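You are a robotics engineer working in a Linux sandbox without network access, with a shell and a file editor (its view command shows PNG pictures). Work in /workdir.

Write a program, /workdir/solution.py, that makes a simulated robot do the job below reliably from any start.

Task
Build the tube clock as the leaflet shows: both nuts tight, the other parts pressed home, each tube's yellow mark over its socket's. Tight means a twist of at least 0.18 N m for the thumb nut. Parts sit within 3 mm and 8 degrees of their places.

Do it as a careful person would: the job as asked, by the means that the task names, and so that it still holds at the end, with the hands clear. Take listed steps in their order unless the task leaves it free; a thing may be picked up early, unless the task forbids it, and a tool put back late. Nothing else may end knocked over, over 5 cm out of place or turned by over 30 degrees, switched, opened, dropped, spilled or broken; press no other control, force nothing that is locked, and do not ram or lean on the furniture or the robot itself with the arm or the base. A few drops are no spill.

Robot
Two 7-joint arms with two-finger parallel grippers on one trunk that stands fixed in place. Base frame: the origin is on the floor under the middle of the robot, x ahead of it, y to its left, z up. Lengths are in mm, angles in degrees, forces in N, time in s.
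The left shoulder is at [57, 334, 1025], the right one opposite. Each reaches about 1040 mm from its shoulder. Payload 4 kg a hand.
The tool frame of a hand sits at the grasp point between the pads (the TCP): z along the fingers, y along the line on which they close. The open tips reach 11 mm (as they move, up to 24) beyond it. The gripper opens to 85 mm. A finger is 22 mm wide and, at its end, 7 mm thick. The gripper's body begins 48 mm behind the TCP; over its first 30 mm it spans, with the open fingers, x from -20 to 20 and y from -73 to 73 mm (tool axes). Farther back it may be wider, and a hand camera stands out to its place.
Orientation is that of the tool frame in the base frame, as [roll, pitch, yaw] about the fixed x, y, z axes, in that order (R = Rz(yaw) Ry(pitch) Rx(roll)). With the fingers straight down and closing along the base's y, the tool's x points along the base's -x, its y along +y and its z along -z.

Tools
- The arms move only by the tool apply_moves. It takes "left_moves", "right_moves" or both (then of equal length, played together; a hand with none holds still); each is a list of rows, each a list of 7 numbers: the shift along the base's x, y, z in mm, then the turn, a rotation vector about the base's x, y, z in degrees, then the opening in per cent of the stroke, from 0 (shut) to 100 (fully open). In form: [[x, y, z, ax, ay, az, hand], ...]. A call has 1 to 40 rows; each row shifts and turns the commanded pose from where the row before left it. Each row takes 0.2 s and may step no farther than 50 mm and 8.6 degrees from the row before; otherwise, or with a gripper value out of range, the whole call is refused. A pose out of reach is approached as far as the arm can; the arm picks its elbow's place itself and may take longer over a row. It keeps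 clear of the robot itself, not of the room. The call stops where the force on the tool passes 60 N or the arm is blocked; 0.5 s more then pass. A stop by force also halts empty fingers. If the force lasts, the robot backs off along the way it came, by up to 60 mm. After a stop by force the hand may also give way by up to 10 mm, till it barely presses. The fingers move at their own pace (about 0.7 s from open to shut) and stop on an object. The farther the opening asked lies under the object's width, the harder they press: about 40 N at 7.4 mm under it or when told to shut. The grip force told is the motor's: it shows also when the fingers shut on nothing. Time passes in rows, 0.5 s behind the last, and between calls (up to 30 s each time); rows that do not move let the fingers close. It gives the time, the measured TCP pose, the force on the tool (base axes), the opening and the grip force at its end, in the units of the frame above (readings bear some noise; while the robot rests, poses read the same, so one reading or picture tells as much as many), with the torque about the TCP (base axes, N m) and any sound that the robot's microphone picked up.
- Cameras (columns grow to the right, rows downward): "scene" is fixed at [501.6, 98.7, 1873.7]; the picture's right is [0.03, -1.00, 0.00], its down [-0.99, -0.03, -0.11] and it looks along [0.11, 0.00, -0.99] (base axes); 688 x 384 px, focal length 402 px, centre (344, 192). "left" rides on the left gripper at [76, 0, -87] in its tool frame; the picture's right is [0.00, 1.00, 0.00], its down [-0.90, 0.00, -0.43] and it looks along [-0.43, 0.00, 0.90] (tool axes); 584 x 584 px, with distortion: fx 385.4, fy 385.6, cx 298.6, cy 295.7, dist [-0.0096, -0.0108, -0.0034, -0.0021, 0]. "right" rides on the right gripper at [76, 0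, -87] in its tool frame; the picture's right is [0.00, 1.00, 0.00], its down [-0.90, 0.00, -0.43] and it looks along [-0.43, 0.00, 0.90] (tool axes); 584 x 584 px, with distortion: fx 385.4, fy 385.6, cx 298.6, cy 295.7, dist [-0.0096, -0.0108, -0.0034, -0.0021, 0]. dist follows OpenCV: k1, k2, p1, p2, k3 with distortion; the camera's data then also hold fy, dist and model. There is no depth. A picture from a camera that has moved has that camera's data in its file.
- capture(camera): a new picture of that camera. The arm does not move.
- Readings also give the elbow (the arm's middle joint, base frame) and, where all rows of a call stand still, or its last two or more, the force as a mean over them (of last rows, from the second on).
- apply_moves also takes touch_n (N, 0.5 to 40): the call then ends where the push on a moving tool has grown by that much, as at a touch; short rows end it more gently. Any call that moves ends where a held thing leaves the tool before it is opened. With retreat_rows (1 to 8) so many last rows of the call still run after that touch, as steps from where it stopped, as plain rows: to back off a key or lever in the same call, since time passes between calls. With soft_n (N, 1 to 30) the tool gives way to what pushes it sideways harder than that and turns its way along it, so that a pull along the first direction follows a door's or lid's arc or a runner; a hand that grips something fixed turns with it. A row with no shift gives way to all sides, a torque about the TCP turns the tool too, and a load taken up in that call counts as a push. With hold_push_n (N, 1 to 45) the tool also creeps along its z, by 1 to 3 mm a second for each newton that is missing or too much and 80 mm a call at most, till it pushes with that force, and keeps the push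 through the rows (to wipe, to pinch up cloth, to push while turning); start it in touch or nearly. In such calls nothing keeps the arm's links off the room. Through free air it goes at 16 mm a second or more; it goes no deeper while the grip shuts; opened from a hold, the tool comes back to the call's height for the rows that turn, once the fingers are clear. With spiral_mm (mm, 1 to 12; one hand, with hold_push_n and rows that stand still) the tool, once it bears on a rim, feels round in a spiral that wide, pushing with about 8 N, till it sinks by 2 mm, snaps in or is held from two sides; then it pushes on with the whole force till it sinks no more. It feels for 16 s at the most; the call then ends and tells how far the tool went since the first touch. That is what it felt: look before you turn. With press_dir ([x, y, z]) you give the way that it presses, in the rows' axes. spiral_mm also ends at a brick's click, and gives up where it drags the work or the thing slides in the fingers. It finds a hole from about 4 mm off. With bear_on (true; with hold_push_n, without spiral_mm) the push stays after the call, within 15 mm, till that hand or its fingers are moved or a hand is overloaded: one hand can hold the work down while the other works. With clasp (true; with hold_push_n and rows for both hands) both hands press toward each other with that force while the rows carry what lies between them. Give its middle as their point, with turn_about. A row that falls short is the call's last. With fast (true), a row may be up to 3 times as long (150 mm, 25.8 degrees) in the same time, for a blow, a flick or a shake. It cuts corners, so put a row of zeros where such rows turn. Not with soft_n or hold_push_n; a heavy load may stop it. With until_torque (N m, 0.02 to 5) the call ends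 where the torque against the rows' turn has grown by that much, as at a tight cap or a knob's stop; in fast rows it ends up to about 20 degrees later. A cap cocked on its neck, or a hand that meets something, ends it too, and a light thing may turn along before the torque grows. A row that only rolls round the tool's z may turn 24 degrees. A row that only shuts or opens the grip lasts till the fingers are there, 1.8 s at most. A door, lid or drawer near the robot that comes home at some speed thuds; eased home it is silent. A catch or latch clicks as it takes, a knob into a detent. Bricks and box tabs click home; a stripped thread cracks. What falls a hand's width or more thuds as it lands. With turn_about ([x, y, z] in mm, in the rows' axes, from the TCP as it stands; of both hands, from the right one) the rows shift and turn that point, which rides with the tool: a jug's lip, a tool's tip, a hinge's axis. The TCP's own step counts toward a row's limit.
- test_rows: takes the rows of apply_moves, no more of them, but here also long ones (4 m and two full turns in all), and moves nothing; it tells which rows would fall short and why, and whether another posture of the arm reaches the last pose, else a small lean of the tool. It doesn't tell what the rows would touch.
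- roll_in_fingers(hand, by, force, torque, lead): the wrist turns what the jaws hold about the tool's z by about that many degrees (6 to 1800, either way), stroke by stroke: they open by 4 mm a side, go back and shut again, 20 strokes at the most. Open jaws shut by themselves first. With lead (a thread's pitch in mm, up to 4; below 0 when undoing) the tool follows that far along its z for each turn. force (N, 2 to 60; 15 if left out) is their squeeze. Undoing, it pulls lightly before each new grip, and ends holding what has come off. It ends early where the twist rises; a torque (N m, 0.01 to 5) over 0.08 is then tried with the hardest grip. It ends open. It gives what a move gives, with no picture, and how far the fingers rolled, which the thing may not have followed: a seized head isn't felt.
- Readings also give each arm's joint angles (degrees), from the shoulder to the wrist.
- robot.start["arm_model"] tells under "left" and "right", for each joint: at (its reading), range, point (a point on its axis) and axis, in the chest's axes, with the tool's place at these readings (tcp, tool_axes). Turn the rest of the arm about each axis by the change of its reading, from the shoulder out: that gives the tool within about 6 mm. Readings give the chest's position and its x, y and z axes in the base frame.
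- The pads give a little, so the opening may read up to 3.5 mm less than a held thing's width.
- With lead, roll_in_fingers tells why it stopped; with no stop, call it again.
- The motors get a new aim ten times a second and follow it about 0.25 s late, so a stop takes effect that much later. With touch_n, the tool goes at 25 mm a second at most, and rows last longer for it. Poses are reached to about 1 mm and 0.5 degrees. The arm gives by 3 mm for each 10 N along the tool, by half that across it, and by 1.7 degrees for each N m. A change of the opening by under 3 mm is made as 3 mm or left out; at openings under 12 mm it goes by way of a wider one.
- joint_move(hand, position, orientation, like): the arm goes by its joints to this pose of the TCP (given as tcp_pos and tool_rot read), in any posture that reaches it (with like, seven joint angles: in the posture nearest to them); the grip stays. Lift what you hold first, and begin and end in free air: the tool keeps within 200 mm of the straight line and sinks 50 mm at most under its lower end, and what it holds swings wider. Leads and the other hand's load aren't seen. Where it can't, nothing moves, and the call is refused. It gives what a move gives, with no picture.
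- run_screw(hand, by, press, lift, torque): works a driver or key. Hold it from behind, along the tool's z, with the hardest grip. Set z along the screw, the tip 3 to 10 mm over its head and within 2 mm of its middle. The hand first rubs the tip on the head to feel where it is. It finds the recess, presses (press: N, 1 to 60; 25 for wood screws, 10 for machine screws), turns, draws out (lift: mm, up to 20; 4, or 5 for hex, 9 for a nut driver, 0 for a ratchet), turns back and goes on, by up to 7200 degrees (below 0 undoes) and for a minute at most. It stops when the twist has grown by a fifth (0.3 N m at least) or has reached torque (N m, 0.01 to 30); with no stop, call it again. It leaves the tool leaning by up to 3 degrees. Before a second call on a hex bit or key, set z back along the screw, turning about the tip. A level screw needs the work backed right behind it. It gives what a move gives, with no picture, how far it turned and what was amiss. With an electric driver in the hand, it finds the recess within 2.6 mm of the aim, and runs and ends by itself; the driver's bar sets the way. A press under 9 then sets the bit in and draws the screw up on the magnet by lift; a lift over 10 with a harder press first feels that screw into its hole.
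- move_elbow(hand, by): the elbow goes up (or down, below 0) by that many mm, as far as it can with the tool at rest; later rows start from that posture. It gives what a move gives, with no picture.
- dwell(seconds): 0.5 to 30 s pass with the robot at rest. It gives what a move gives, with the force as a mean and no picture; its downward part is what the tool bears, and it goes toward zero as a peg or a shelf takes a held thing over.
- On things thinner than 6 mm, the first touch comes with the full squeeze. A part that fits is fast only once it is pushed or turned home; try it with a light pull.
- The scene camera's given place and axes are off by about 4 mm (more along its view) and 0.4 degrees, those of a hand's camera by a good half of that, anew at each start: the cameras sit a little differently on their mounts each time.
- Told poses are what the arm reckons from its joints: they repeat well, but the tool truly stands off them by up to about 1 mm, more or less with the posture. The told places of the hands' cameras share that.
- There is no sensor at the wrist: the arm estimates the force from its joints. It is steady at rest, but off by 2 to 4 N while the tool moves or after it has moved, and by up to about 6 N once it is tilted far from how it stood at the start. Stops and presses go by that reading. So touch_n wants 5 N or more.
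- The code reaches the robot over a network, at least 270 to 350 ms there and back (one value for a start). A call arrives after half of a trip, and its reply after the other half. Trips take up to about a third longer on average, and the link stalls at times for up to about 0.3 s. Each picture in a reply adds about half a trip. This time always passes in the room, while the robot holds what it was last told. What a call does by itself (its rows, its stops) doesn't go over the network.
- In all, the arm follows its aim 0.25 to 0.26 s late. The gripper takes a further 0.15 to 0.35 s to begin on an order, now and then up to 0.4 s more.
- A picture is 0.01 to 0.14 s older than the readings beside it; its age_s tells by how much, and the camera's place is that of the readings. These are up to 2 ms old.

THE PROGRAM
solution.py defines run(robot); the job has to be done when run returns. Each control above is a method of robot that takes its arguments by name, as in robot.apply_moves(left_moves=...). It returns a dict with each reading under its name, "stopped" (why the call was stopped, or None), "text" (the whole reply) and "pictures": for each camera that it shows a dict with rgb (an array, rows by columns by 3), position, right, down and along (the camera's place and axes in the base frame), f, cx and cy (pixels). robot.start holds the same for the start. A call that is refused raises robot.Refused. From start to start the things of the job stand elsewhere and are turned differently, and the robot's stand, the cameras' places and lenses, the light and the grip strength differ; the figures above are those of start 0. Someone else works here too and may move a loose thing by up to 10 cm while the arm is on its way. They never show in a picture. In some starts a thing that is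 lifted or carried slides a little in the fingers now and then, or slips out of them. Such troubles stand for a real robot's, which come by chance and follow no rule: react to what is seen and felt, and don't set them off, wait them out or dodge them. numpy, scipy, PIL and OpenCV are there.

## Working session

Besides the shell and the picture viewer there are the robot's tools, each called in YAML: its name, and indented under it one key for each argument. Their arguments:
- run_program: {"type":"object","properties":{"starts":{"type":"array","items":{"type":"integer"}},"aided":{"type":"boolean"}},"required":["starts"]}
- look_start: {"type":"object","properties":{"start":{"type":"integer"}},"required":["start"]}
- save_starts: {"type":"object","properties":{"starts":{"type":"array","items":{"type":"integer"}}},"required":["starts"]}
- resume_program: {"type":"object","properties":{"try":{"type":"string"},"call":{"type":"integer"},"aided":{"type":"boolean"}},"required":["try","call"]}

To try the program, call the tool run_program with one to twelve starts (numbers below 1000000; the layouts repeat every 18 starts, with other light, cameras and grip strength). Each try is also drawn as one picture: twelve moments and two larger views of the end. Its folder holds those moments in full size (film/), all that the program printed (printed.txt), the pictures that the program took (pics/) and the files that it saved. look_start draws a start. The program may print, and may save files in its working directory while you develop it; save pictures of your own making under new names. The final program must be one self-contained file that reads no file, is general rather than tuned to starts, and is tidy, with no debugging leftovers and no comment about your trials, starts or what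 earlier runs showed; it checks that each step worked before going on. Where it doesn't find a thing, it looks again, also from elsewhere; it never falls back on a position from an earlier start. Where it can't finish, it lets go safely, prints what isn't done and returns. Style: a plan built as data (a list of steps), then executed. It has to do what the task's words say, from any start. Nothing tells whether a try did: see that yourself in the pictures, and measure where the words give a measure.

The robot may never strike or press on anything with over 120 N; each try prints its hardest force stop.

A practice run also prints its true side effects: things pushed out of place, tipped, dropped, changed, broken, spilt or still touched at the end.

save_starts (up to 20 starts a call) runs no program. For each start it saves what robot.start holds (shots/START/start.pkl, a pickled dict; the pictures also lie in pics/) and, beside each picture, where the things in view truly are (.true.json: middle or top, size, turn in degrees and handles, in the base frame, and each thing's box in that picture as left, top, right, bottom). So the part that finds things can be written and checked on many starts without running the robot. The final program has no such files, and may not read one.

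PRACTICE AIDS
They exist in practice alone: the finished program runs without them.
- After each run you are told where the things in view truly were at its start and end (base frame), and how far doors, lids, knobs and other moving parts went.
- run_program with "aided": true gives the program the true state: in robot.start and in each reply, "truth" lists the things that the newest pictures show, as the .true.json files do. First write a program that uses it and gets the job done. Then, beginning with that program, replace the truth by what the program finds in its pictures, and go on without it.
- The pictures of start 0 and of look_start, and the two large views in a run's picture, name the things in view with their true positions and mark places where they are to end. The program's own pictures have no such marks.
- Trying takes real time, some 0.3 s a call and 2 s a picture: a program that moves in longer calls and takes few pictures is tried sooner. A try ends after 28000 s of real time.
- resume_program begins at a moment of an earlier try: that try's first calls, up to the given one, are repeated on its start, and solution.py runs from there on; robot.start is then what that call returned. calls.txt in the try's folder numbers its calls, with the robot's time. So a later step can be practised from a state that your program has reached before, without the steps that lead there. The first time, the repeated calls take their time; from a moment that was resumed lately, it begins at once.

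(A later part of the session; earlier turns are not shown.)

```bash
cd /workdir && cat dev/src/g_find.py dev/src/e_kit.py
```

```text
# ---------------------------------------------------------------- finding things

CELL = 2.0
COUNTS = {"base": 1, "plate": 1, "rack": 2, "lamp": 2, "tube": 6, "driver": 1, "power": 1, "timer": 1, "knob": 2, "nut": 2}
KEY_COLOURS = {"base": ["white"], "plate": ["brass"], "rack": ["black"], "lamp": ["orange"], "tube": ["black"],
               "driver": ["green"], "power": ["red", "yellow"], "timer": ["navy"], "nut": ["silver"],
               "knob": ["black", "yellow"]}
SPIN_STEPS = {"driver": 180, "power": 180, "timer": 90, "tube": 15, "base": 180}


def attitudes(kind):
    """The ways in which a thing of this kind can lie, as poses."""
    upright, flipped, on_side = np.eye(4), turn("x", 180), turn("x", 90)
    if kind in MODULES:
        ways = [(upright, 20), (flipped, 20), (turn("x", 100), 20), (turn("x", -100), 20)]
        ways += [(turn("y", 90), 30), (turn("y", -90), 30)]
        ways += [(turn(axis, lean), 30) for axis in "xy" for lean in (-32, 32)]
    elif kind == "tube":
        ways = [(on_side @ turn("z", roll), 12) for roll in (90, 180, 270)] + [(turn("x", lean), 12) for lean in (76, 104)]
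    elif kind in ("nut", "knob"):
        ways = [(upright, 360), (flipped, 360), (turn("x", 28), 45), (turn("x", 56), 30), (on_side, 30)]
    elif kind == "lamp":
        ways = [(upright, 360), (on_side, 15)]
    else:
        ways = [(upright, 6)]
    return np.array([turn("z", yaw) @ way for way, step in ways for yaw in range(0, 360, step)])


class Bench:
    """The work top: the mat, and a map of the heights of all that stands on it."""

    def __init__(self, views):
        self.grid = np.stack(np.meshgrid(*(np.arange(*span, CELL) for span in BENCH), indexing="ij"), -1)
        blue = ndimage.binary_opening(self.evidence(views, "mat", MAT_Z) > 0.2, iterations=4)
        patches = ndimage.label(blue)[0]
        blue &= np.bincount(patches.ravel())[patches] > 500
        if not blue.any():
            raise Trouble("the mat isn't in view")
        corners = cv2.boxPoints(cv2.minAreaRect(self.grid[blue].astype(np.float32)))
        self.mat = Solid([(*corner, z) for corner in corners for z in (MAT_Z - MAT_THICKNESS, MAT_Z)], "mat")
        self.on_table, self.misled = self.grid[..., 0] > corners[:, 0].min() - 12, []
        self.ground = self.with_things(np.full(blue.shape, MAT_Z - MAT_THICKNESS), [(Shape([self.mat]), np.eye(4))])

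    def lookups(self, views, material, z):
        """For each view and cell, how much the colour seen at height z speaks for the material (nan if unseen)."""
        points = np.dstack([self.grid, np.broadcast_to(z, self.grid.shape[:2])])
        for view in views:
            u, v = np.moveaxis(np.clip(view.pixel(points) + 0.5, 0, np.array(view.size) - 1).astype(int), -1, 0)
            yield np.where(view.bins[v, u] >= 0, EVIDENCE[NAMES.index(material)][view.bins[v, u]], np.nan)

    def evidence(self, views, material, z):
        seen = np.array(list(self.lookups(views, material, z)))
        return np.nansum(seen, 0) / np.maximum(np.isfinite(seen).sum(0), 1)

    def cells(self, points):
        index = np.rint((points[..., :2] - BENCH[:, 0]) / CELL).astype(int)
        return tuple(np.moveaxis(np.clip(index, 0, np.array(self.grid.shape[:2]) - 1), -1, 0))

    def with_things(self, heights, things):
        """The map of heights with these shapes standing in it."""
        heights = heights.copy()
        for shape, T in things:
            for solid in shape.solids:
                (i0, i1), (j0, j1) = self.cells(np.array([put(T, solid.points).min(0), put(T, solid.points).max(0)]))
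                patch = heights[i0:i1 + 1, j0:j1 + 1]
                above = np.c_[self.grid[i0:i1 + 1, j0:j1 + 1].reshape(-1, 2), np.full(patch.size, 2000.0)]
                np.maximum(patch, 2000 - solid.entry(put(inv(T), above), -T[None, 2, :3]).reshape(patch.shape), out=patch)
        return heights

    def footprint(self, things, margin):
        taken = self.with_things(np.zeros(self.ground.shape), things) > 0
        return ndimage.distance_transform_edt(~taken, CELL) <= margin if taken.any() else taken

    def occupied(self, views):
        """The cells that show something other than the mat or the table."""
        return (self.evidence(views, "ground", self.ground + 9) < 0) & self.on_table

    def clutter(self, views, things):
        """The things that aren't known, as two maps of heights: all that is left when the lines of sight to the ground
        are cut away, and what of it stands alone and tall, be it partly clear."""
        heights = np.where(sum(np.isfinite(seen) for seen in self.lookups(views, "ground", self.ground)), 0, 110.0)
        views, front = [copy.copy(view) for view in views], self.grid[self.on_table, 0].min()
        for view in views:
            known = np.any([view.covered(shape, T) for shape, T in things], 0)
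            floor = view.on_level(np.indices(view.size).T.reshape(-1, 2), MAT_Z)[:, 0].reshape(known.shape) < front + 8
            view.bins = np.where(ndimage.maximum_filter(known, 7) | floor | ~view.free, -1, view.colours)
        solid, filled = self.on_table.copy(), 0
        for rise in range(4, 110, 6):
            seen = np.array(list(self.lookups(views, "ground", self.ground + rise)))
            against = ndimage.uniform_filter(np.nan_to_num(seen, nan=-0.3), (1, 3, 3)).max(0)
            level = (against < 0.2) & np.isfinite(seen).any(0)
            solid &= ndimage.binary_opening(level, iterations=2)
            heights[solid], filled = rise + 3, filled + level
        (groups, count), posts = ndimage.label(ndimage.binary_dilation(filled > 6, iterations=4)), np.zeros(heights.shape)
        for group in (groups == n + 1 for n in range(count)):
            core = group & ndimage.binary_opening(filled > 11)
            if group.sum() < 1500 and core.sum() > 70:
                posts[ndimage.distance_transform_edt(~core, CELL) < 9] = 110
        return self.ground + np.array([np.maximum(heights, posts), posts]) * self.on_table

    def around(self, point, radius):
        return (np.linalg.norm(self.grid - point[:2], axis=2) < radius) & self.on_table

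    def lying(self, shape, way, places, rest):
        """For each of the places, the pose in which the shape rests there in this attitude."""
        poses, under = np.tile(way, (len(places), 1, 1)), put(way, shape.hull)
        poses[:, :2, 3] = places - put(way, shape.centre)[:2]
        poses[:, 2, 3] = (rest[self.cells(poses[:, None, :3, 3] + under)] - under[:, 2]).max(1)
        return poses

    def traced(self, kind, views, place, rest):
        """Poses near the place that are found by edges alone, as a mirroring thing needs it."""
        shape, trials = SHAPES[kind], []
        leans = [turn("z", yaw) @ turn("x", lean) for lean in (25, 42, 58, 90) for yaw in range(0, 360, 24)]
        places = place + lattice(*[np.arange(-7, 7.1, 1.0)] * 2)
        for way in (np.eye(4), turn("x", 180), *leans):
            poses = self.lying(shape, way, places, rest)
            T = poses[len(poses) // 2]
            shifts = poses[:, :3, 3] - T[:3, 3]
            strength = sum((edge_sweep(shape, T, view, shifts) for view in showing(views, shape, T)[-3:]), 0 * shifts[:, 0])
            T = poses[strength.argmax()]
            trials.append((strength.max() * (1 + 0.15 * T[2, 2] + 0.2 * hallmark(kind, T, showing(views, shape, T))), T))
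        prior = firmness([2, 2, 2, 6, 6, 6])
        return [fit_edges(shape, T, showing(views, shape, T), prior, (4, 3, 2, 2), 1.0)[0]
                for strength, T in sorted(trials, key=lambda trial: -trial[0])[:6] if strength]

    def candidates(self, kind, views, where, rest, count):
        """The likeliest poses of things of this kind that lie in the cells 'where' on the heights 'rest'."""
        shape, turns = SHAPES[kind], attitudes(kind)
        keyed = np.max([self.evidence(views, material, rest + 9) for material in KEY_COLOURS[kind]], 0) > 0.2
        where = where & (ndimage.distance_transform_edt(~keyed, CELL) < 0.7 * shape.radius - 5)
        step = 2 if shape.radius < 50 else 4
        places = self.grid[::step, ::step][where[::step, ::step]]
        if not len(places):
            return []
        scores, found = np.array([LOOKS[kind].scores(self.lying(shape, way, places, rest), views, 1.5) for way in turns]), []
        while len(found) < count and scores.max() > 0.1:
            place = places[scores.max(0).argmax()]
            near = np.linalg.norm(places - place, axis=1) < min(0.8 * shape.radius, 25)
            here, fits = np.where(near, scores, -1), []
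            while len(fits) < 3 and here.max() > max(0.1, scores.max() - 0.15):
                a, k = np.unravel_index(here.argmax(), here.shape)
                T = self.lying(shape, turns[a], places[[k]], rest)[0]
                fits.append(settle(kind, T, views, 3, 15 if shape.radius < 25 else 8))
                here[turns[:, :3, 2] @ turns[a, :3, 2] > 0.9] = -1
            fits += self.traced(kind, views, place, rest) if kind == "nut" else []
            found.append(max(((T, merit(kind, T, views) - self.oddness(kind, T, rest)) for T in fits), key=lambda fit: fit[1]))
            scores[:, near] = -1
        return sorted(found, key=lambda fit: -fit[1])

    def oddness(self, kind, T, rest):
        """What speaks against a pose: that it floats or is sunk, isn't upright, or has misled before."""
        under = put(T, SHAPES[kind].hull)
        floating = abs((under[:, 2] - rest[self.cells(under)]).min())
        misled = sum(other == kind and np.linalg.norm(place - middle(kind, T)) < 12 for other, place in self.misled)
        return np.clip(0.03 * (floating - 2), 0, 0.15) + 0.05 * (kind != "tube" and T[2, 2] < 0.97) + 0.2 * misled

    def search(self, kind, views, where, rest, count):
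        """Leads to so many things of this kind and to some runners-up, each a pose and how sure it is."""
        found = []
        for T, sureness in self.candidates(kind, views, where, rest, 24 if kind == "nut" else 2 * count + 8):
            if all(np.linalg.norm(middle(kind, T) - middle(kind, P)) > 0.55 * SHAPES[kind].radius for P, _ in found):
                if len(found) < count and sureness > 0.6:
                    explain(views, SHAPES[kind], T)
                found.append((T, sureness))
        return found


def middle(kind, T):
    return put(T, SHAPES[kind].centre)


def showing(views, shape, T):
    points = put(T, shape.centre + np.vstack([share * (shape.hull - shape.centre) for share in (0.4, 0.7, 1)]))
    return [view for view in views if view.shows(view.pixel(points)).mean() > 0.25]


def best_spin(kind, T, views, rim=1.0):
    """Of the poses that differ from T by a turn about the part's own z, the one that the colours bear out best."""
    spins = np.array([T @ turn("z", spin) for spin in range(0, 360, SPIN_STEPS.get(kind, 360))])
    return spins[(LOOKS[kind].scores(spins, views, rim) + 0.01 * (np.arange(len(spins)) == 0)).argmax()]


def settle(kind, T, views, mm, degrees):
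    """The pose of a lying thing that is known to within about so many mm and degrees."""
    big, views = SHAPES[kind].radius > 50, showing(views, SHAPES[kind], T)
    if not views:
        return T
    spread = np.array([mm, mm, mm, 0.2, 0.2, degrees / 3] if big else [mm, mm, mm, degrees, degrees, degrees])
    T, _ = LOOKS[kind].climb(T, views, spread)
    T, _ = LOOKS[kind].climb(best_spin(kind, T, views), views, spread / 2, rounds=4)
    T, _ = fit_edges(SHAPES[kind], T, views, firmness(spread / 2), (4, 3, 2, 2), 1.5 if big else 1.0)
    if kind == "plate":
        slides = np.arange(-110, 110, 0.5)[:, None] * T[:3, 0]
        T = shift(*slides[sum(edge_sweep(PLATE_HOLES, T, view, slides, 0.7) for view in views).argmax()]) @ T
        T, _ = fit_edges(SHAPES[kind], T, views, firmness(spread / 2), (3, 2, 2), 1.5)
    return T


def support(kind, T, views, rim, screens=()):
    """How well the pictures' colours, and how well their edges, bear out a thing at this pose."""
    views = showing(views, SHAPES[kind], T)
    if not views:
        return np.array([-1.0, 0.0])
    _, miss, weight = map(np.concatenate, zip(*(edge_terms(SHAPES[kind], T, view, 2, 1.5, screens) for view in views)))
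    return np.array([LOOKS[kind].scores(T[None], views, rim)[0], ((np.abs(miss) < 1) * weight).sum() / (len(miss) + 10)])


def likeness(kind, T, views, rim, screens=()):
    """The support by colours and edges as one figure; rim weighs the ground around the thing."""
    return support(kind, T, views, rim, screens) @ ((0.5, 1) if kind == "nut" else (1, 0.5))


def hallmark(kind, T, views):
    """How clearly the pictures show the dark bore of a nut, or the two white discs of a tube, at this pose (0 to 1)."""
    def shades(view, radii, zs, angles):
        arcs = [[(r * np.cos(a), r * np.sin(a), z) for a in np.radians(angles)] for r in radii for z in zs]
        uv = view.pixel(put(T, arcs))
        return np.log(sample(view.smooth, uv).mean(-1) + 10) + (0 if view.shows(uv).mean() > 0.8 else np.nan)
    contrasts = []
    for view in views:
        eye = put(inv(T), view.eye)
        if kind == "nut" and abs(unit(eye)[2]) > 0.3:
            face, bore = (shades(view, radii, [15 * (eye[2] > 0)], ALL_ROUND) for radii in ((5, 6), (0.8, 1.6, 2.4)))
            contrasts.append(np.percentile(face, 10) - np.percentile(bore, 25))
        for z in DISC_ZS if kind == "tube" else ():
            near = np.degrees(np.arctan2(eye[1], eye[0])) + np.arange(-45, 46, 10)
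            rim = shades(view, [7.9], z + np.arange(-1, 1.1, 0.5), near).max(0)
            beside = shades(view, [7.9], z - np.sign(eye[2] - z) * np.array([2.5, 3.5]), near).mean(0)
            contrasts.append(np.percentile(rim - beside, 30))
    contrasts = np.clip(np.array(contrasts)[np.isfinite(contrasts)] / 0.6, 0, 1)
    return contrasts.mean() if len(contrasts) else 0.1


def merit(kind, T, views):
    """How sure it is that a loose thing has this pose."""
    return likeness(kind, T, views, 2.5) + (0.35 * hallmark(kind, T, views) - 0.22 if kind in ("nut", "tube") else 0)


def explain(views, shape, T):
    """Marks the pixels that a known thing accounts for, so that they speak for nothing else."""
    for colour in {solid.colour for solid in shape.solids} - {"clear"}:
        piece = Shape([solid for solid in shape.solids if solid.colour == colour])
        for view in (view for view in views if view.shows(view.pixel(put(T, piece.corners))).any()):
            mask = cv2.dilate(view.covered(piece, T).astype(np.uint8), np.ones((3, 3))) > 0
            mask[mask] = (EVIDENCE[NAMES.index(colour)][view.bins[mask]] > 0) & (view.bins[mask] >= 0)
            view.bins[mask] = EXPLAINED


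def mark_areas(T, view, spins):
    """For each turn of a tube about its axis, the area (square mm) in the picture that speaks for its yellow mark."""
    face, areas = lattice(np.arange(-2.8, 2.9, 0.4), (-10.55, -10.2), np.arange(10.7, 16.4, 0.4)), []
    eye = put(inv(T), view.eye)
    for spin in spins:
        points = put(turn("z", spin), face)
        sight = unit((eye - points)[:, :2])
        ahead, beside = (points[:, :2] * sight).sum(1), points[:, 0] * sight[:, 1] - points[:, 1] * sight[:, 0]
        uv = np.rint(view.pixel(put(T, points[(ahead > 0) | (np.abs(beside) > 10.1)]))).astype(int)
        uv = uv[view.shows(uv)]
        areas.append(EVIDENCE[NAMES.index("yellow")][view.colours.take(np.unique(uv @ (1, view.size[0])))].sum())
    return np.array(areas) * (np.linalg.norm(eye) / view.K[0, 0]) ** 2


def spun(T, views, hints=0.0):
    """A tube's pose, turned about its axis to where its mark shows, or else is likeliest to hide; the area that shows of
    the mark; and the hints for the next look: what speaks against each further turn."""
    spins, areas = (np.arange(0, 360, 1.5) + 180) % 360 - 180, 0
    ring = put(T, [put(turn("z", spin), MARK.centre) for spin in spins])
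    for view in views:
        seen = mark_areas(T, view, spins)
        screened = ndimage.maximum_filter1d(hidden(ring, view.eye, view.screens), 21, mode="wrap")
        areas += np.maximum(seen, 0) + 0.4 * np.minimum(seen + 8, 0) * ~screened
    areas = ndimage.uniform_filter1d(areas, 3, mode="wrap")
    odds = areas + hints
    k = (odds - np.abs(spins) / 30).argmax()
    if areas[k] < 4 and abs(spins[k]) > 10:
        k = ndimage.gaussian_filter1d(odds, 10, mode="wrap").argmax()
    return T @ turn("z", spins[k]), areas[k], np.maximum(np.roll(odds, -k) - odds.max(), -8)


def slid(kind, shape, T, tool, views):
    """The likeliest poses of a part that may have slid or swung between the pads."""
    slides = lattice(np.arange(-10, 10.1), [0], np.arange(-10, 14.1))
    shifts, trials = slides @ tool[:3, :3].T, []
    for swing in range(-36, 37, 3):
        poses = np.tile(tool @ turn("y", swing) @ inv(tool) @ T, (len(shifts), 1, 1))
        scores = np.mean([edge_sweep(shape, poses[0], view, shifts, 2.0) for view in views], 0) / 8
        poses[:, :3, 3] += shifts
        scores += LOOKS[kind].scores(poses, views, 0.3) - np.linalg.norm(slides, axis=1) / 400 - abs(swing) / 1200
        trials.append((scores.max(), poses[scores.argmax()]))
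    return [pose for _, pose in sorted(trials, key=lambda trial: -trial[0])[:3]]


def held_pose(kind, T, tool, views, hints):
    """The pose of a part that is thought to lie at T between the pads, how well it is borne out, and the new hints."""
    shape, paired = BARE_TUBE if kind == "tube" else SHAPES[kind], len(views) > 1
    sight = axes_zy(middle(kind, T) - views[0].eye, tool[:3, 1])
    prior = firmness([2, 0.4, 2, 0.5, 3, 0.5], tool) if paired else firmness([2, 0.3, 0.15, 0.3, 0.3, 0.3], sight)
    if kind == "plate":
        prior += firmness([99, 99, 99, 0.02, 99, 0.05], T)

    def fitted(T, hints=hints):
        T, _ = fit_edges(shape, T, views, prior, (6, 4, 3, 2, 2), 0.7)
        if kind == "tube":
            T, area, hints = spun(T, views, hints)
            if area > 8:
                loose = np.linalg.inv(prior) + 9 * np.outer(*[np.r_[0, 0, 0, T[:3, 2]]] * 2)
                T, _ = fit_edges(SHAPES[kind], T, views, np.linalg.inv(loose), (2, 2, 2), 0.7)
        return T, support(kind, T, views, 0.3) @ (0.25, 1), hints
    kept = fitted(T)
    other = max(map(fitted, slid(kind, shape, T, tool, views)), key=lambda fit: fit[1])
    return other if other[1] > kept[1] + (0.04 if paired else 0.2) else kept
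# ---------------------------------------------------------------- the kit
# Every part has z up and its front towards -y as it sits in the finished clock, with z = 0 at its foot.

MAT_Z, MAT_THICKNESS, BENCH = 762.0, 12.0, np.array([[430.0, 940.0], [-620.0, 700.0]])
BOARD_Z, SOCKET_Z, SOCKET_Y, REAR_Y, PLATE_SUPPORT, RACK_HOLES = 30.0, 40.2, -31.0, 26.0, 12.0, 9.0
TUBE_XS, LAMP_XS = (-102.5, -73.5, -14.5, 14.5, 73.5, 102.5), (-44.0, 44.0)
PLATE_TOP, NUT_WIDTH, DISC_ZS, ALL_ROUND = 62.3, 25.6, (21, 57), range(0, 360, 15)
BASE_HALF, POST_XS, SHAFT_XS = (128.0, 58.0), (-108.0, 108.0), (-31.0, 31.0)
MODULES = {"driver": (-63.0, 17, 12, "green"), "timer": (0.0, 14, 14, "navy"), "power": (63.0, 16, 10, "red")}


def about(middle, half):
    return middle - half, middle + half


def socket_shape(x, half, radius):
    middles = lattice(about(x, half - radius), about(SOCKET_Y, half - radius), (BOARD_Z + radius, SOCKET_Z - 0.05 - radius))
    return Solid((middles[:, None] + radius * unit(lattice(*[(-1, 0, 1)] * 3))).reshape(-1, 3), "white")


def base_shape():
    solids = [box(*BASE_HALF, (0, 28.4), "brown", False), box(122.1, 52.8, (28.4, BOARD_Z), "black", False)]
    rim = (SOCKET_Z - 0.05, SOCKET_Z)
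    for x in TUBE_XS:
        solids += [socket_shape(x, 11.45, 2.4), box(about(x, 5.75), about(SOCKET_Y, 3.3), rim, "hole")]
    for x in LAMP_XS:
        solids += [socket_shape(x, 7, 1.7), lathe([(3.2, z) for z in rim], "hole", (x, SOCKET_Y))]
    for x in POST_XS:
        solids += [lathe([(6, BOARD_Z), (6, 58.3)], "brass", (x, REAR_Y), 6, phase=30),
                   lathe([(3, 58.3), (3, 74), (2, 75)], "silver", (x, REAR_Y), 16)]
    for x in SHAFT_XS:
        solids += [box(about(x, 6.2), about(REAR_Y, 6.2), (BOARD_Z, 42), "green"),
                   lathe([(4.5, 42), (4.5, 64)], "silver", (x, REAR_Y), 16),
                   lathe([(2.9, 64), (2.9, 74.2), (2.2, 74.9)], "silver", (x, REAR_Y), 16)]
    for x, length, width, colour in MODULES.values():
        solids.append(box(about(x, length + 2), about(REAR_Y, width + 2), (BOARD_Z, BOARD_Z + 0.05), colour))
        for y in about(REAR_Y, width - 3.5):
            solids += [box(about(x, length - 2), about(y, 2.4), (BOARD_Z + 0.1, 32.2), "black"),
                       box(about(x, length - 4), about(y, 0.7), (32.2, 38.2), "brass", False)]
    return Shape(solids)


def module_shape(name, *fittings):
    _, length, width, colour = MODULES[name]
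    solids = [box(length, width, (8.5, 10), colour), *fittings]
    for y in about(0, width - 3.5):
        solids += [box(length - 1.05, about(y, 3.5), (0, 8.5), "black"),
                   box(length - 3.9, about(y, 1.05), (-0.05, 0), "black")]
    return Shape(solids)


def tube_shape():
    peg = [(sx * (5.5 - cut), sy * (3 - cut), z) for sx in (-1, 1) for sy in (-1, 1)
           for cut, z in ((1.1, 0), (0, 1.8), (0, 8))]
    return Shape([Solid(peg, "black"), lathe([(10.1, 8), (10.1, 19)], "black"),
                  box(3, (-10.6, -9), (10.5, 16.5), "yellow"),
                  *(lathe([(7.9, z - 0.3), (7.9, z + 0.3)], "mica") for z in DISC_ZS),
                  lathe([(8.2, 19), (8.2, 58)], "smoke", edges=False),
                  lathe([(9, 19), (9, 59), (6.5, 65), (1, 70)], "clear", sides=16, edges=False)])


def plate_shape():
    holes = [lathe([(radius, 4), (radius, 4.03)], "black", (x, 0)) for xs, radius in ((POST_XS, 3.5), (SHAFT_XS, 5.15))
             for x in xs]
    return Shape([box(122, 24, (0, 4), "brass"), *holes])


SHAPES = {
    "driver": module_shape("driver", box((-14.4, 3.7), 3.5, (10, 12.2), "black"), box((9.5, 14.5), 6, (10, 15.3), "white")),
    "timer": module_shape("timer", lathe([(7.5, 10), (7.5, 13.8)], "silver", (-4, 0)),
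                          box((7, 11), 4, (10, 12), "black")),
    "power": module_shape("power", box((-12.5, -1.7), 5.4, (10, 16), "yellow"),
                          lathe([(4.9, 10), (4.9, 21.1), (4.3, 21.7)], "black", (8, 0))),
    "plate": plate_shape(),
    "nut": Shape([lathe([(7, 0), (7, 5)], "mirror"), lathe([(12.8, 5), (12.8, 15)], "mirror"),
                  lathe([(3.15, -0.05), (3.15, 0)], "hole"), lathe([(3.15, 15), (3.15, 15.05)], "hole")]),
    "knob": Shape([lathe([(11, 0), (9.95, 15.5), (8.5, 17)], "black"), lathe([(7.6, 17), (7.6, 17.2)], "yellow"),
                   lathe([(3, -0.05), (3, 0)], "black")]),
    "lamp": Shape([lathe([(2.2, 0), (3, 1.2), (3, 8)], "black", sides=16), lathe([(5.7, 8), (5.7, 22)], "black"),
                   lathe([(5.5, 22), (5.5, 49.7), (4.5, 51.6), (3, 53.8)], "orange")]),
    "tube": tube_shape(),
    "rack": Shape([box(95.8, 15.3, (0, 13), "black")]),
}
LOOKS = {kind: Looks(shape) for kind, shape in SHAPES.items()}
BASE = base_shape()
MARK = Shape([solid for solid in SHAPES["tube"].solids if solid.colour == "yellow"])
PLATE_HOLES = Shape(SHAPES["plate"].solids[1:])
BARE_TUBE = Shape([solid for solid in SHAPES["tube"].solids[1:] if solid.colour != "yellow"])
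```

```bash
cd /workdir && ls runs | tail -20; ls runs/032_start72; sed -n 270,300p runs/032_start72/calls.txt | cut -c1-260; cat runs/032_start72/printed.txt | head -30
```

```text
030_start44
030_start46
030_start47
030_start49
030_start50
031_start59
031_start62
031_start64
031_start67
031_start68
031_start69
032_start72
032_start73
032_start74
032_start75
032_start76
032_start77
032_start78
032_start79
032_start80
calls.txt
film
film.png
pics
printed.txt
solution.py
270 936.9 s capture
271 939.1 s apply_moves
272 939.5 s capture
273 940.4 s capture
274 942.3 s apply_moves
275 942.7 s capture
276 943.5 s capture
277 949.5 s apply_moves
278 951.1 s apply_moves
279 953.5 s apply_moves
280 955.2 s apply_moves
281 955.6 s capture
282 956.5 s capture
283 961.2 s apply_moves
284 963.5 s apply_moves
285 968.5 s apply_moves
286 970.2 s apply_moves
287 971.9 s apply_moves
288 973.2 s apply_moves
289 975.0 s apply_moves
290 979.3 s apply_moves
291 983.4 s apply_moves
292 983.7 s capture
293 985.4 s apply_moves
294 985.8 s capture
295 991.4 s apply_moves
296 991.8 s capture
297 994.7 s apply_moves
298 995.0 s capture
299 997.8 s apply_moves
300 999.7 s apply_moves
972 s, knob 1: the knob isn't fast
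1043 s, knob 2: the knob isn't where it was
1076 s, knob 2: the knob lies where the fingers can't get at it
1097 s, knob 2: the knob lies where the fingers can't get at it
1115 s, knob 2: the knob isn't where it was
1143 s, knob 2: the knob isn't where it was
1251 s, knob 2: the knob isn't where it was
1357 s, knob 2: the knob isn't where it was
1378 s, knob 2: the knob isn't where it was
1404 s, knob 2: the knob lies where the fingers can't get at it
1421 s, knob 2: the knob lies where the fingers can't get at it
1476 s, knob 2: the knob lies where the fingers can't get at it
1496 s, knob 2: the knob isn't where it was
Giving up, as the step 'knob 2' failed 12 times. Not done: knob 2, lamp 1, lamp 2, tube 1, tube 2, tube 3, tube 4, tube 5, tube 6.
```

```bash
cd /workdir && cat dev/lib.py dev/build.py dev/tail.py dev/doc.txt; cat runs/032_start77/printed.txt; cat runs/032_start74/printed.txt
```

```text
import glob,pickle,sys,os,json,time
for _f in sorted(glob.glob('/workdir/dev/src/*.py')): exec(compile(open(_f).read(),_f,'exec'))
np.set_printoptions(suppress=True,precision=2,linewidth=170)
SHAPES['base']=BASE; LOOKS['base']=Looks(BASE)
def loadviews(R):
    cams=pickle.load(open(R+'/cams.pk','rb')); V={}
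    for n,T in cams.items():
        v=View(pickle.load(open(f'{R}/{n}.pkl','rb'))['pic'],T)
        v.free[340:,:180]=0; v.free[340:,410:]=0; v.free[530:]=0
        V[n]=v
    return V
def ortho(v,T,xr,yr,z,s=5,grid=10):
    X,Y=np.meshgrid(np.arange(xr[0],xr[1],1/s),np.arange(yr[1],yr[0],-1/s))
    im=cv2.remap(v.rgb,v.pixel(put(T,np.dstack([X,Y,X*0+z]))).astype(np.float32),None,cv2.INTER_CUBIC)[:,:,::-1].copy()
    im=(255*(im/255.)**0.7).astype(np.uint8)
    for x in range(int(np.ceil(xr[0]/grid))*grid,xr[1],grid):
        for y in range(int(np.ceil(yr[0]/grid))*grid,yr[1],grid):
            cv2.drawMarker(im,(int((x-xr[0])*s),int((yr[1]-y)*s)),(255,0,255),0,5)
        cv2.putText(im,str(x),(int((x-xr[0])*s)-8,12),0,0.4,(0,255,255))
    for y in range(int(np.ceil(yr[0]/grid))*grid,yr[1],grid): cv2.putText(im,str(y),(0,int((yr[1]-y)*s)+4),0,0.4,(0,255,255))
    return im
def overlay(v,items,s=3,pad=12,box=None,gamma=0.7,sp=0.8,size=None):
    P=[]
    for sh,T in items:
        p,_=sh.outline(put(inv(T),v.eye),sp); P.append(v.pixel(put(T,p)))
    P=np.vstack(P)
    if box is None:
        lo=np.clip(P.min(0)-pad,0,560).astype(int); hi=np.clip(P.max(0)+pad,24,584).astype(int)
        if size: 
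            c=(lo+hi)//2; h=max(hi-lo)//2; lo=c-h; hi=c+h; s=size/(2*h)
    else: lo,hi=np.array(box[:2]),np.array(box[2:])
    M=np.array([[s,0,-lo[0]*s],[0,s,-lo[1]*s]],float)
    im=cv2.warpAffine(v.rgb,M,tuple(np.rint((hi-lo)*s).astype(int)),flags=cv2.INTER_CUBIC)[:,:,::-1]
    im=(255*(im/255.)**gamma).astype(np.uint8)
    for q in (P-lo)*s: 
        x,y=int(round(q[0])),int(round(q[1]))
        if 0<=x<im.shape[1] and 0<=y<im.shape[0]: im[y,x]=(255,0,255)
    return im[::-1,::-1].copy()
def tile(ims,cols,name='/workdir/pics/a.png'):
    H=max(i.shape[0] for i in ims);W=max(i.shape[1] for i in ims);n=(len(ims)+cols-1)//cols
    M=np.zeros((n*H,min(cols,len(ims))*W,3),np.uint8)
    for k,i in enumerate(ims): M[k//cols*H:k//cols*H+i.shape[0],k%cols*W:k%cols*W+i.shape[1]]=i
    cv2.imwrite(name,M)
from scipy.spatial import cKDTree
def anchor(sh,pts):
    """each outline point as a mix of two corners"""
    a,b=sh.edges[:,0],sh.edges[:,1]; d=b-a; L=(d*d).sum(1)
    t=np.clip(np.einsum('nek,ek->ne',pts[:,None]-a,d)/L,0,1)
    e=np.linalg.norm(a+t[...,None]*d-pts[:,None],axis=2).argmin(1)
    # corner indices within the owning solid
    own=np.concatenate([[k]*len(s.edges) for k,s in enumerate(sh.solids)]).astype(int); off=np.r_[0,np.cumsum([len(s.points) for s in sh.solids])]
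    ia=np.array([off[own[k]]+np.linalg.norm(sh.solids[own[k]].points-a[k],axis=1).argmin() for k in e],int)
    ib=np.array([off[own[k]]+np.linalg.norm(sh.solids[own[k]].points-b[k],axis=1).argmin() for k in e],int)
    return ia,ib,t[np.arange(len(pts)),e][:,None]
def paramfit(build,par,free,obs,poses,pose_sig,view_sig=(.3,.3,.3,.05,.05,.05),reaches=(6,4,3,2,2,2),sp=1.5,verbose=True):
    """obs: list of (view, pose index). poses: list of 4x4. pose_sig: 6 sigmas (step prior)"""
    par=dict(par); poses=list(poses); nf=len(free); dv=np.zeros((len(obs),6)); T0=[v.T.copy() for v,_ in obs]; P0=list(poses)
    for reach in reaches:
        sh=build(par); D=[(build({**par,k:par[k]+0.01}).corners-sh.corners)/0.01 for k in free]
        N=nf+6*len(poses)+6*len(obs); H=np.zeros((N,N)); g=np.zeros(N); rs=[]
        for n,(v,pi) in enumerate(obs):
            T=poses[pi]; p,al=sh.outline(put(inv(T),v.eye),sp)
            W,uv,nr,w=edge_matches(v,put(T,p),al@T[:3,:3].T,reach)
            if len(W)<5: continue
            ia,ib,t=anchor(sh,put(inv(T),W)); u0=v.pixel(W)
            G=np.stack([((v.pixel(W+0.01*e)-u0)*nr).sum(1)/0.01 for e in np.eye(3)],1)
            r=((uv-u0)*nr).sum(1); w=w/(1+(r/(0.25*reach))**2)**2/0.5**2/4; rs.append(r[w>0.1])
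            J=np.zeros((len(W),N))
            for k,d in enumerate(D): J[:,k]=(G*((d[ia]*(1-t)+d[ib]*t)@T[:3,:3].T)).sum(1)
            o=nf+6*pi; J[:,o:o+3]=G; J[:,o+3:o+6]=np.radians(np.cross(W-T[:3,3],G))
            o=nf+6*len(poses)+6*n; J[:,o:o+3]=-G; J[:,o+3:o+6]=-np.radians(np.cross(W-v.eye,G))
            H+=J.T@(J*w[:,None]); g+=J.T@(w*r)
        sig=np.r_[np.full(nf,2.),np.tile(pose_sig,len(poses)),np.tile(view_sig,len(obs))]
        x0=np.r_[np.zeros(nf),np.concatenate([gap(a,b) for a,b in zip(P0,poses)]),dv.ravel()]
        C=np.linalg.inv(H+np.diag(sig**-2.)); x=C@(g-x0/sig**2)
        for k,name in enumerate(free): par[name]+=x[k]
        poses=[nudged(T,x[nf+6*i:nf+6*i+6]) for i,T in enumerate(poses)]
        dv+=x[nf+6*len(poses):].reshape(-1,6)
        for (v,_),T,d in zip(obs,T0,dv): v.T=nudged(T,d)
    if verbose:
        print('med',np.median(np.abs(np.concatenate(rs))).round(3),' '.join('%s=%.2f(%.2f)'%(k,par[k],np.sqrt(C[i,i])) for i,k in enumerate(free)))
        for a,b in zip(P0,poses): print('  pose moved',gap(a,b))
    return par,poses
def loadrun(R):
    V={}
    for pre in 'LR':
        fs=sorted(glob.glob(f'{R}/{pre}[0-9]*.pkl')); pics=[pickle.load(open(f,'rb'))['pic'] for f in fs]
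        if not fs: continue
        X,met=find_mount(pics,85.1); print(pre,gap(MOUNT,X),round(met,2))
        for f,p in zip(fs,pics):
            v=View(p); v.T=v.told@inv(MOUNT)@X; v.free[340:,:190]=0; v.free[340:,410:]=0; v.free[530:]=0; V[f[-7:-4]]=v
    return V
class Stub:
    def __init__(s,start): s.start=start
def survey_run(n):
    R=glob.glob(f'/workdir/runs/0[01][019]_start{n}')[0]
    rb=Stub(pickle.load(open(R+'/start.pkl','rb'))); arms={h:Arm(rb,h) for h in ('left','right')}
    P=[pickle.load(open(f,'rb')) for f in sorted(glob.glob(R+'/c*.pkl'))]
    S,C=[],[]
    for h,a in arms.items():
        ps=[p for p in P if p['hand']==h]; k=8 if h=='left' else 6
        f=f'{R}/mount_{h}.npy'
        if not os.path.exists(f): np.save(f,find_mount([p['pic'] for p in ps[:k]],85.1))
        a.mount=np.load(f); recast(a,[p['pic'] for p in ps[:k]])
        for i,p in enumerate(ps): (S if i<k else C).append((a,p))
    return arms,S,C,pickle.load(open(R+'/truth.pk','rb'))
def crop(v,c,half=22,size=220,gamma=.7,items=()):
    uv=v.pixel(np.array(c,float)); h=half*v.K[0,0]/np.linalg.norm(np.array(c)-v.eye); s=size/(2*h); lo=uv-h
    im=cv2.warpAffine(v.rgb,np.array([[s,0,-lo[0]*s],[0,s,-lo[1]*s]]),(size,size),flags=cv2.INTER_CUBIC)[:,:,::-1]
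    im=(255*(im/255.)**gamma).astype(np.uint8)
    for sh,T in items:
        p,_=sh.outline(put(inv(T),v.eye),1.0)
        for q in np.rint((v.pixel(put(T,p))-lo)*s).astype(int):
            if 0<=q[0]<size and 0<=q[1]<size: im[q[1],q[0]]=(255,0,255)
    return im
def load_world(n):
    d,base,cl,loose=pickle.load(open(f'/tmp/world{n}.pk','rb')); w=World(); w.bench=Bench.__new__(Bench); w.bench.misled=[]; w.bench.__dict__.update(d); w.bench.mat=Solid(d['mat'],'mat')
    w.base,(w.clutter,w.posts),w.loose=Thing('base',base),cl,[Thing(*t) for t in loose]; return w
def run_views(R,ns=None,state=None):
    """views of a run, with the mounts of its state file"""
    R=glob.glob('/workdir/runs/'+R+('' if R[-1]=='/' else '*'))[0]; st=pickle.load(open(state or sorted(glob.glob(R+'/s[0-9]*.pk'))[0],'rb')); arms={}
    for d in st['arms']:
        a=Arm.__new__(Arm); a.__dict__.update(d); arms[a.name]=a
        if 'cast' not in d: recast(a,[p['pic'] for p in (pickle.load(open(f,'rb')) for f in sorted(glob.glob(R+'/c[0-9]*.pkl'))[:14]) if p['hand']==a.name])
    V={}
    for n in ns or [int(f[-7:-4]) for f in sorted(glob.glob(R+'/c[0-9]*.pkl'))]:
        p=pickle.load(open(R+'/c%03d.pkl'%n,'rb')); a=arms[p['hand']]; a.width=p['w']; V[n]=a.view(p['pic']); V[n].truth=p['truth']; V[n].hand=p['hand']; V[n].width=p['w']
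    return V
def notes(R):
    out=[]; R=glob.glob('/workdir/runs/'+R)[0]
    with open(R+'/notes.pk','rb') as f:
        while True:
            try: out.append(pickle.load(f))
            except EOFError: return out
def label(im,t): cv2.putText(im,str(t),(3,13),0,0.45,(0,255,255)); return im
def recast(a,pics):
    a.cast=np.ones(3); a.width=85.1
    a.cast=np.median([colour_gain(a.view(p).bench,np.ones(3),((0.7,0.17,0.2),(0.5,0.1,0.12),(0.35,0.08,0.1))) for p in pics],0)
def restore(st,robot=None):
    job=Job.__new__(Job); job.arms=[]; w=job.world=World(); w.__dict__.update(st['world'])
    for d in st['arms']:
        a=Arm(Stub(st['start']),d['name']); a.__dict__.update({k:v for k,v in d.items() if k not in('limits','berth')}); a.robot=robot; a.part=a.part and Thing(*a.part); job.arms.append(a)
    job.arms[0].partner,job.arms[1].partner=job.arms[::-1]
    w.bench=Bench.__new__(Bench); w.bench.misled=[]; w.bench.__dict__.update(st['bench']); w.bench.mat=Solid(st['bench']['mat'],'mat')
    w.bumps=[(Shape([Solid(p,'black') for p in ps]),T) for ps,T in st.get('bumps',[])]
    w.loose=[Thing(*t) for t in st['loose']]; w.seated={s:st['seated'][s.name] for s in PLAN if s.name in st['seated']}; w.base=Thing('base',st.get('base',w.base)); w.rebuild(); w.posts=w.bench.ground if w.posts is None else w.posts
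    job.fast={s for s in PLAN if s.name in st.get('fast',st['seated'])}
    return job
def job_of(R,n): return restore(pickle.load(open(glob.glob('/workdir/runs/'+R)[0]+'/s%03d.pk'%n,'rb')))
import glob,re,ast,sys
parts=[open(f).read().strip('\n') for f in sorted(glob.glob('/workdir/dev/src/*.py'))]+[open('/workdir/dev/tail.py').read().strip('\n')]
s=open('/workdir/dev/doc.txt').read()+'\n\n\n'.join(parts)+'\n'
s=re.sub(r'\n *print\("(touch|spiral|pushed|rolled|confirm|way)",.*','',s)
a='''        turned = arm.command("roll_in_fingers", force=20, **how)["fingers rolled"]
        return turned
'''
assert a in s
s=s.replace(a,'''        return arm.command("roll_in_fingers", force=20, **how)["fingers rolled"]
''')
ast.parse(s); open(sys.argv[1] if len(sys.argv)>1 else '/workdir/solution.py','w').write(s)
names={n.id for n in ast.walk(ast.parse(s)) if isinstance(n,ast.Name) and isinstance(n.ctx,ast.Load)}|{n.attr for n in ast.walk(ast.parse(s)) if isinstance(n,ast.Attribute) and isinstance(n.ctx,ast.Load)}
for n in ast.walk(ast.parse(s)):
    if isinstance(n,(ast.FunctionDef,ast.ClassDef)) and n.name not in names and not n.name.startswith('__'): print('unused def',n.name)
    if isinstance(n,ast.Name) and isinstance(n.ctx,ast.Store) and n.id not in names and n.id!='_': print('unused',n.id,n.lineno)
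    if isinstance(n,ast.Attribute) and isinstance(n.ctx,ast.Store) and n.attr not in names: print('unused attr',n.attr,n.lineno)
print(len(s),s.count('\n'),'lines; longest',max(map(len,s.split('\n'))),'prints',s.count('print(')-s.count('footprint('))
def run(robot):
    job = Job(robot)
    for n, step in enumerate(PLAN):
        try:
            job.carry_out(step)
        except Trouble as trouble:
            print(f"Giving up, as {trouble}. Not done: {', '.join(left.name for left in PLAN[n:] if left.kind)}.")
            break
    else:
        print("The clock is built.")
    job.finish()
"""Builds the tube clock: three modules, the cover plate, two thumb nuts, two knobs, two lamps and six tubes.

The hands' cameras look over the bench, and models of the kit's parts are matched to the pictures. For each step of
PLAN a part is picked up, brought into a hold that suits its seat (from hand to hand, or laid down and taken anew),
guided in by sight and touch, made fast and checked. After any trouble the robot looks again and repeats the step.

Lengths are in mm and angles in degrees; a pose is a 4 x 4 matrix in the robot's base frame.
"""
1615 s, tube 4: the tube has shifted in the fingers
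1747 s, tube 5: something is in the way of the fingers at the tube
1856 s, tube 5: the tube has shifted in the fingers
1957 s, tube 6: the fingers missed the tube
1988 s, tube 6: the tube lies where the fingers can't get at it
2009 s, tube 6: the tube isn't where it was
2034 s, tube 6: the tube lies where the fingers can't get at it
2053 s, tube 6: the tube lies where the fingers can't get at it
2070 s, tube 6: the tube lies where the fingers can't get at it
2109 s, tube 6: the tube lies where the fingers can't get at it
2153 s, tube 6: the tube lies where the fingers can't get at it
2170 s, tube 6: the tube lies where the fingers can't get at it
2190 s, tube 6: the tube isn't where it was
2226 s, tube 6: the tube isn't where it was
2348 s, tube 6: the tube lies where the fingers can't get at it
Giving up, as the step 'tube 6' failed 12 times. Not done: tube 6.
894 s, knob 1: the knob isn't where it was
1580 s, tube 5: the fingers missed the tube
1613 s, tube 5: the fingers missed the tube
The clock is built.
```

```bash
cd /workdir && ls runs/031_start59 | head -20; cat dev/stub.py; cat dev/exp.py | head -80
```

```text
c004.pkl
c006.pkl
c008.pkl
c010.pkl
c012.pkl
c014.pkl
c016.pkl
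c018.pkl
c021.pkl
c023.pkl
c025.pkl
c027.pkl
c029.pkl
c031.pkl
c033.pkl
c035.pkl
c037.pkl
c039.pkl
c044.pkl
c047.pkl
exec(open('/workdir/dev/exp.py').read())
def run(robot): drive(robot)
exec(open('/workdir/dev/lib.py').read())
import traceback,builtins,shutil
LOG=open('log.txt','a')
def log(*a): builtins.print(*a,file=LOG,flush=True)
class Abort(Exception): pass
CAP=dict(t=None,n=0,secs=2400,troubles=3)
def print(*a):
    log('  #',*a)
    if ': ' in str(a[0]):
        CAP['n']+=1
        if CAP['n']>CAP['troubles']: CAP['n']=0; raise Abort('troubles')
def down(yaw=0,tilt=0): return downward(yaw,tilt)
class Spy:
    """logs every call"""
    def __init__(s,robot,n=0): s.robot=robot; s.start=robot.start; s.Refused=robot.Refused; s.n=n; s.truth=robot.start.get('truth'); s.last=robot.start; s.mute=False
    def __getattr__(s,name):
        def f(**k):
            if CAP['t'] and time.time()-CAP['t']>CAP['secs']: CAP['t']=None; raise Abort('time')
            s.n+=1
            try: r=getattr(s.robot,name)(**k)
            except s.Refused as e: log(s.n,name,'REFUSED',e); s.n-=1; raise
            if name=='capture':
                s.truth=r.get('truth'); h=k['camera']; s.shot=s.n
                pickle.dump({'pic':r['pictures'][h],'hand':h,'truth':s.truth,'w':s.last.get(h+'_width')},open('c%03d.pkl'%s.n,'wb')); return r
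            if name=='test_rows': log(s.n,'test',r['text'][:300]); return r
            s.last=r; h=k.get('hand') or ('left' if 'left_moves' in k else 'right')
            o={a:b for a,b in k.items() if not a.endswith('_moves') and a not in('hand','like','orientation','position')}
            log(s.n,name[:5],h[0],*(['%s=%s'%(a,np.round(b,2).tolist()) for a,b in o.items()]),r[h+'_tcp_pos'],'F',r[h+'_contact_force'],*(['M',r[h+'_torque']] if o else []),'w',r[h+'_width'],round(r[h+'_gripper_force']),'J',np.round(r[h+'_joint angles']).astype(int).tolist()[2:],'t',round(r['t']))
            for l in r['text'].split('\n'):
                if l and not l.startswith(('left_','right_','t:','chest','right joints','left joints')): log('    >',l.replace("; the commanded pose now lies on the row's line, as far along as the tool got",'').replace('the force on the tool changed by as much as was asked','TOUCH')[:260])
            return r
        return f
def save(name,v,items,**k):
    try: cv2.imwrite(name+'.png',overlay(v,items,**k))
    except Exception as e: log('nosave',e)
def wrap(cls,name):
    def deco(g):
        f=getattr(cls,name); setattr(cls,name,lambda self,*a,**k: g(f,self,*a,**k))
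    return deco
SPY=[None]
def note(*a):
    with open('notes.pk','ab') as f: pickle.dump((SPY[0].shot,*a),f)
def truth_of(kind,T):
    c=middle(kind,T); ts=[t for t in SPY[0].truth or [] if kind in t['name']]
    if not ts: return ''
    t=min(ts,key=lambda t:np.linalg.norm(t['centre']-c)); return 'err %s tilt %s/%.0f'%((c-t['centre']).round(1),t['tilt'],angle(T[:3,2],UP))+(' yaw %s/%.0f'%(t.get('yaw'),heading(T)) if kind in('tube',*MODULES) else '')
@wrap(Arm,'look')
def _(f,arm):
    v=f(arm); v.n=SPY[0].shot; return v
@wrap(Job,'see_grasp')
def _(f,job,arm,*views):
    g=arm.grasp; t=time.time(); r=f(job,arm,*views); T=views[0].tool@arm.grasp; note('grasp',arm.part.kind,g,arm.grasp,[(v.n,v.T) for v in views])
    log('  grasp',[v.n for v in views],gap(g,arm.grasp).round(1),np.round(r,2),truth_of(arm.part.kind,T),'%.0fs'%(time.time()-t))
    for v in views: save('o%03dg'%v.n,v,[(arm.part.shape,T)],size=380,pad=30)
    return r
@wrap(Job,'views_of_seat')
def _(f,job,arm,step,T,watched):
    vs=f(job,arm,step,T,watched); note('seat',step.name,T,job.world.base.pose,[(v.n,v.T) for v in vs])
    if watched: log('  watch',*([vs[1].n,gap(vs[1].tool@arm.partner.mount,vs[1].T).round(1)] if len(vs)>1 else ['LOST']))
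    return vs
@wrap(Job,'post_watch')
def _(f,job,arm,step,T,tools):
    r=f(job,arm,step,T,tools); e=(arm.partner.pose@MOUNT)[:3,3]-T[:3,3]; log('  post',r,'az %.0f dip %.0f far %.0f'%(np.degrees(np.arctan2(-e[1],-e[0])),90-angle(e,UP),np.linalg.norm(e))); return r
@wrap(Job,'see_base')
def _(f,job,arm,view,*a,**k):
    g=job.world.base.pose; r=f(job,arm,view,*a,**k); B=job.world.base.pose
    log('  base',SPY[0].shot,gap(g,B)[[0,1,2,5]].round(1),np.round(r,2),B[:3,3].round(1),[t['centre'][:2] for t in SPY[0].truth or [] if 'base' in t['name']]); note('base',B); save('o%03db'%SPY[0].shot,view,[(SHAPES['base'],B)],box=(0,0,584,584),s=1.2); return r
@wrap(World,'locate')
def _(f,w,thing,views,radius):
    g=thing.pose; t=time.time(); T,s=f(w,thing,views,radius); note('locate',thing.kind,g,T,s,radius,len(views))
    log('  locate',SPY[0].shot,thing.kind,radius,gap(g,T).round(1),round(s,2),truth_of(thing.kind,T),'%.0fs'%(time.time()-t)); save('o%03dl'%SPY[0].shot,views[-1],[(thing.shape,T)],size=380,pad=30); return T,s
@wrap(Route,'pick')
def _(f,r,*a,**k):
    t=time.time(); p=f(r,*a,**k); log('  pick',round(p.cost,1),*([p.arm.name,'tilt %.0f'%tilt(p.tool),'w',r.holds.widths[p.hold],'gape',p.gape,'flaw %.1f'%r.holds.flaws[p.hold]] if p.arm else []),'%.0fs'%(time.time()-t)); return p
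@wrap(Route,'next_move')
def _(f,r,*a,**k):
    m=f(r,*a,**k); log('  move',m[0]); return m
def dump(job,tag):
    w=job.world
    if not w.base: return
```

```bash
cd /workdir && grep -h -B4 -A4 "hold_push_n=38" runs/03[01]_*/log.txt runs/029_*/log.txt 2>/dev/null | grep -v "^--" | cut -c1-230 | head -90
```

```text
344 apply l [420.2, 480.6, 1060.4] F [-0.8, -0.1, 0.1] w 85.3 0 J [5, 91, -1, 77, 24] t 1028
345 apply r [709.0, 80.5, 883.5] F [1.5, 0.2, 2.9] w 0.0 19 J [-1, 30, 2, 71, -3] t 1030
346 apply r touch_n=7 [709.0, 79.6, 870.2] F [2.4, 1.0, 2.5] M [-0.45, 0.57, 0.03] w 0.0 14 J [-1, 33, 2, 69, -3] t 1036
    > stopped in row 21 (right hand): TOUCH
347 apply r hold_push_n=38 press_dir=[0, 0, -1] [709.0, 79.8, 868.6] F [-6.5, -5.5, 25.2] M [-0.57, 0.76, 0.13] w 0.0 14 J [-1, 33, 2, 68, -4] t 1037
    > heard: snap
348 apply r [709.1, 79.7, 872.0] F [1.5, 0.2, 0.5] w 0.0 19 J [-1, 32, 2, 69, -4] t 1040
349 apply r [708.9, 80.1, 870.7] F [2.0, 1.3, 1.9] w 40.0 0 J [-1, 32, 2, 69, -3] t 1042
350 apply r [708.4, 27.5, 906.7] F [1.8, -0.3, 1.1] w 85.3 0 J [-17, 52, -25, 58, -14] t 1045
335 apply l [419.5, 480.0, 1060.8] F [0.4, -0.5, 0.5] w 85.1 0 J [-26, 90, 6, 78, 16] t 1070
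336 apply r [689.2, 18.2, 883.7] F [0.9, -1.0, -1.2] w 0.0 18 J [-11, 33, 6, 78, 30] t 1072
337 apply r touch_n=7 [688.9, 17.8, 869.2] F [0.9, -0.1, -0.1] M [0.0, 0.17, 0.32] w 0.0 13 J [-11, 35, 7, 76, 30] t 1077
    > stopped in row 21 (right hand): TOUCH
338 apply r hold_push_n=38 press_dir=[0, 0, -1] [689.1, 17.1, 867.4] F [-8.0, -7.5, 25.8] M [-0.25, 0.57, 0.31] w 0.0 13 J [-11, 36, 7, 75, 30] t 1079
    > heard: snap
339 apply r [689.3, 18.5, 870.1] F [0.4, 0.0, -2.2] w 0.0 18 J [-11, 34, 6, 77, 30] t 1081
340 apply r [689.0, 18.5, 869.7] F [0.1, 0.0, -2.9] w 40.0 0 J [-11, 34, 6, 77, 30] t 1082
341 apply r [684.4, -23.6, 915.1] F [2.6, -0.3, -2.1] w 84.8 0 J [-2, 60, -25, 59, -55] t 1086
323 apply l [420.0, 478.7, 1059.4] F [-0.3, 1.7, 0.9] w 85.0 0 J [12, 92, -2, 78, 25] t 1000
324 apply r [704.9, 79.3, 883.5] F [-0.8, 0.4, -2.0] w 0.0 19 J [5, 30, 0, 73, -18] t 1002
325 apply r touch_n=7 [704.9, 79.1, 870.5] F [0.6, -2.5, 0.3] M [0.48, 0.11, 0.11] w 0.0 20 J [5, 32, 0, 71, -19] t 1007
    > stopped in row 20 (right hand): TOUCH
326 apply r hold_push_n=38 press_dir=[0, 0, -1] [704.9, 79.2, 868.8] F [-8.9, -8.0, 23.1] M [0.13, 0.44, 0.09] w 0.0 15 J [5, 33, 0, 69, -19] t 1009
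    > heard: snap
327 apply r [705.1, 79.5, 870.4] F [-0.9, -0.6, -0.8] w 0.0 20 J [5, 31, 0, 71, -19] t 1010
328 apply r [704.9, 79.3, 870.4] F [-1.0, -0.4, -0.9] w 40.2 0 J [5, 31, 0, 71, -19] t 1012
329 apply r [703.9, 25.5, 907.7] F [-0.8, -0.5, -1.4] w 85.0 0 J [-16, 54, -27, 57, -12] t 1014
356 apply l [419.8, 479.4, 1059.9] F [-0.3, 1.9, 0.1] w 85.0 0 J [10, 92, -2, 77, 25] t 1061
357 apply r [703.5, 17.2, 884.3] F [0.1, 1.0, 0.5] w 0.0 20 J [-3, 28, 3, 80, 1] t 1063
358 apply r touch_n=7 [703.4, 17.1, 869.4] F [-0.7, 0.0, 0.8] M [0.01, -0.02, -0.01] w 0.0 20 J [-3, 30, 3, 78, 1] t 1068
    > stopped in row 21 (right hand): TOUCH
359 apply r hold_push_n=38 press_dir=[0, 0, -1] [703.5, 16.9, 868.1] F [-11.4, -6.1, 25.9] M [-0.2, 0.45, 0.01] w 0.0 15 J [-3, 31, 2, 77, 1] t 1070
    > heard: snap
360 apply r [703.7, 16.9, 869.3] F [0.7, 0.1, -1.1] w 0.0 20 J [-3, 31, 2, 77, 1] t 1071
361 apply r [703.2, 16.9, 870.4] F [0.8, -0.2, -0.8] w 40.2 0 J [-3, 31, 2, 77, 1] t 1073
362 apply r [698.9, -23.4, 916.3] F [0.6, -0.6, 2.5] w 84.6 0 J [-2, 56, -25, 61, -56] t 1076
```

```bash
cd /workdir && grep -h -A1 "hold_push_n=38" runs/*/log.txt 2>/dev/null | grep -v "^--" | cut -c1-130 | awk '{print}' | paste - - | cut -c1-200 | head -60; echo; grep -h -A2 "hold_push_n=32" runs/03[01]_*/log.txt | grep -c snap;  grep -h "hold_push_n=32" runs/03[01]_*/log.txt | wc -l
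```

```text
259 apply r hold_push_n=38 press_dir=[0, 0, -1] [702.3, 81.1, 869.0] F [-9.6, -5.0, 24.3] M [-0.31, 0.14, -0.11] w 0.0 15 J [-14, 	    > heard: snap
338 apply r hold_push_n=38 press_dir=[0, 0, -1] [689.1, 17.1, 867.4] F [-8.0, -7.5, 25.8] M [-0.25, 0.57, 0.31] w 0.0 13 J [-11, 3	    > heard: snap
326 apply r hold_push_n=38 press_dir=[0, 0, -1] [704.9, 79.2, 868.8] F [-8.9, -8.0, 23.1] M [0.13, 0.44, 0.09] w 0.0 15 J [5, 33, 	    > heard: snap
359 apply r hold_push_n=38 press_dir=[0, 0, -1] [703.5, 16.9, 868.1] F [-11.4, -6.1, 25.9] M [-0.2, 0.45, 0.01] w 0.0 15 J [-3, 31	    > heard: snap
347 apply r hold_push_n=38 press_dir=[0, 0, -1] [709.0, 79.8, 868.6] F [-6.5, -5.5, 25.2] M [-0.57, 0.76, 0.13] w 0.0 14 J [-1, 33	    > heard: snap

180
181
```

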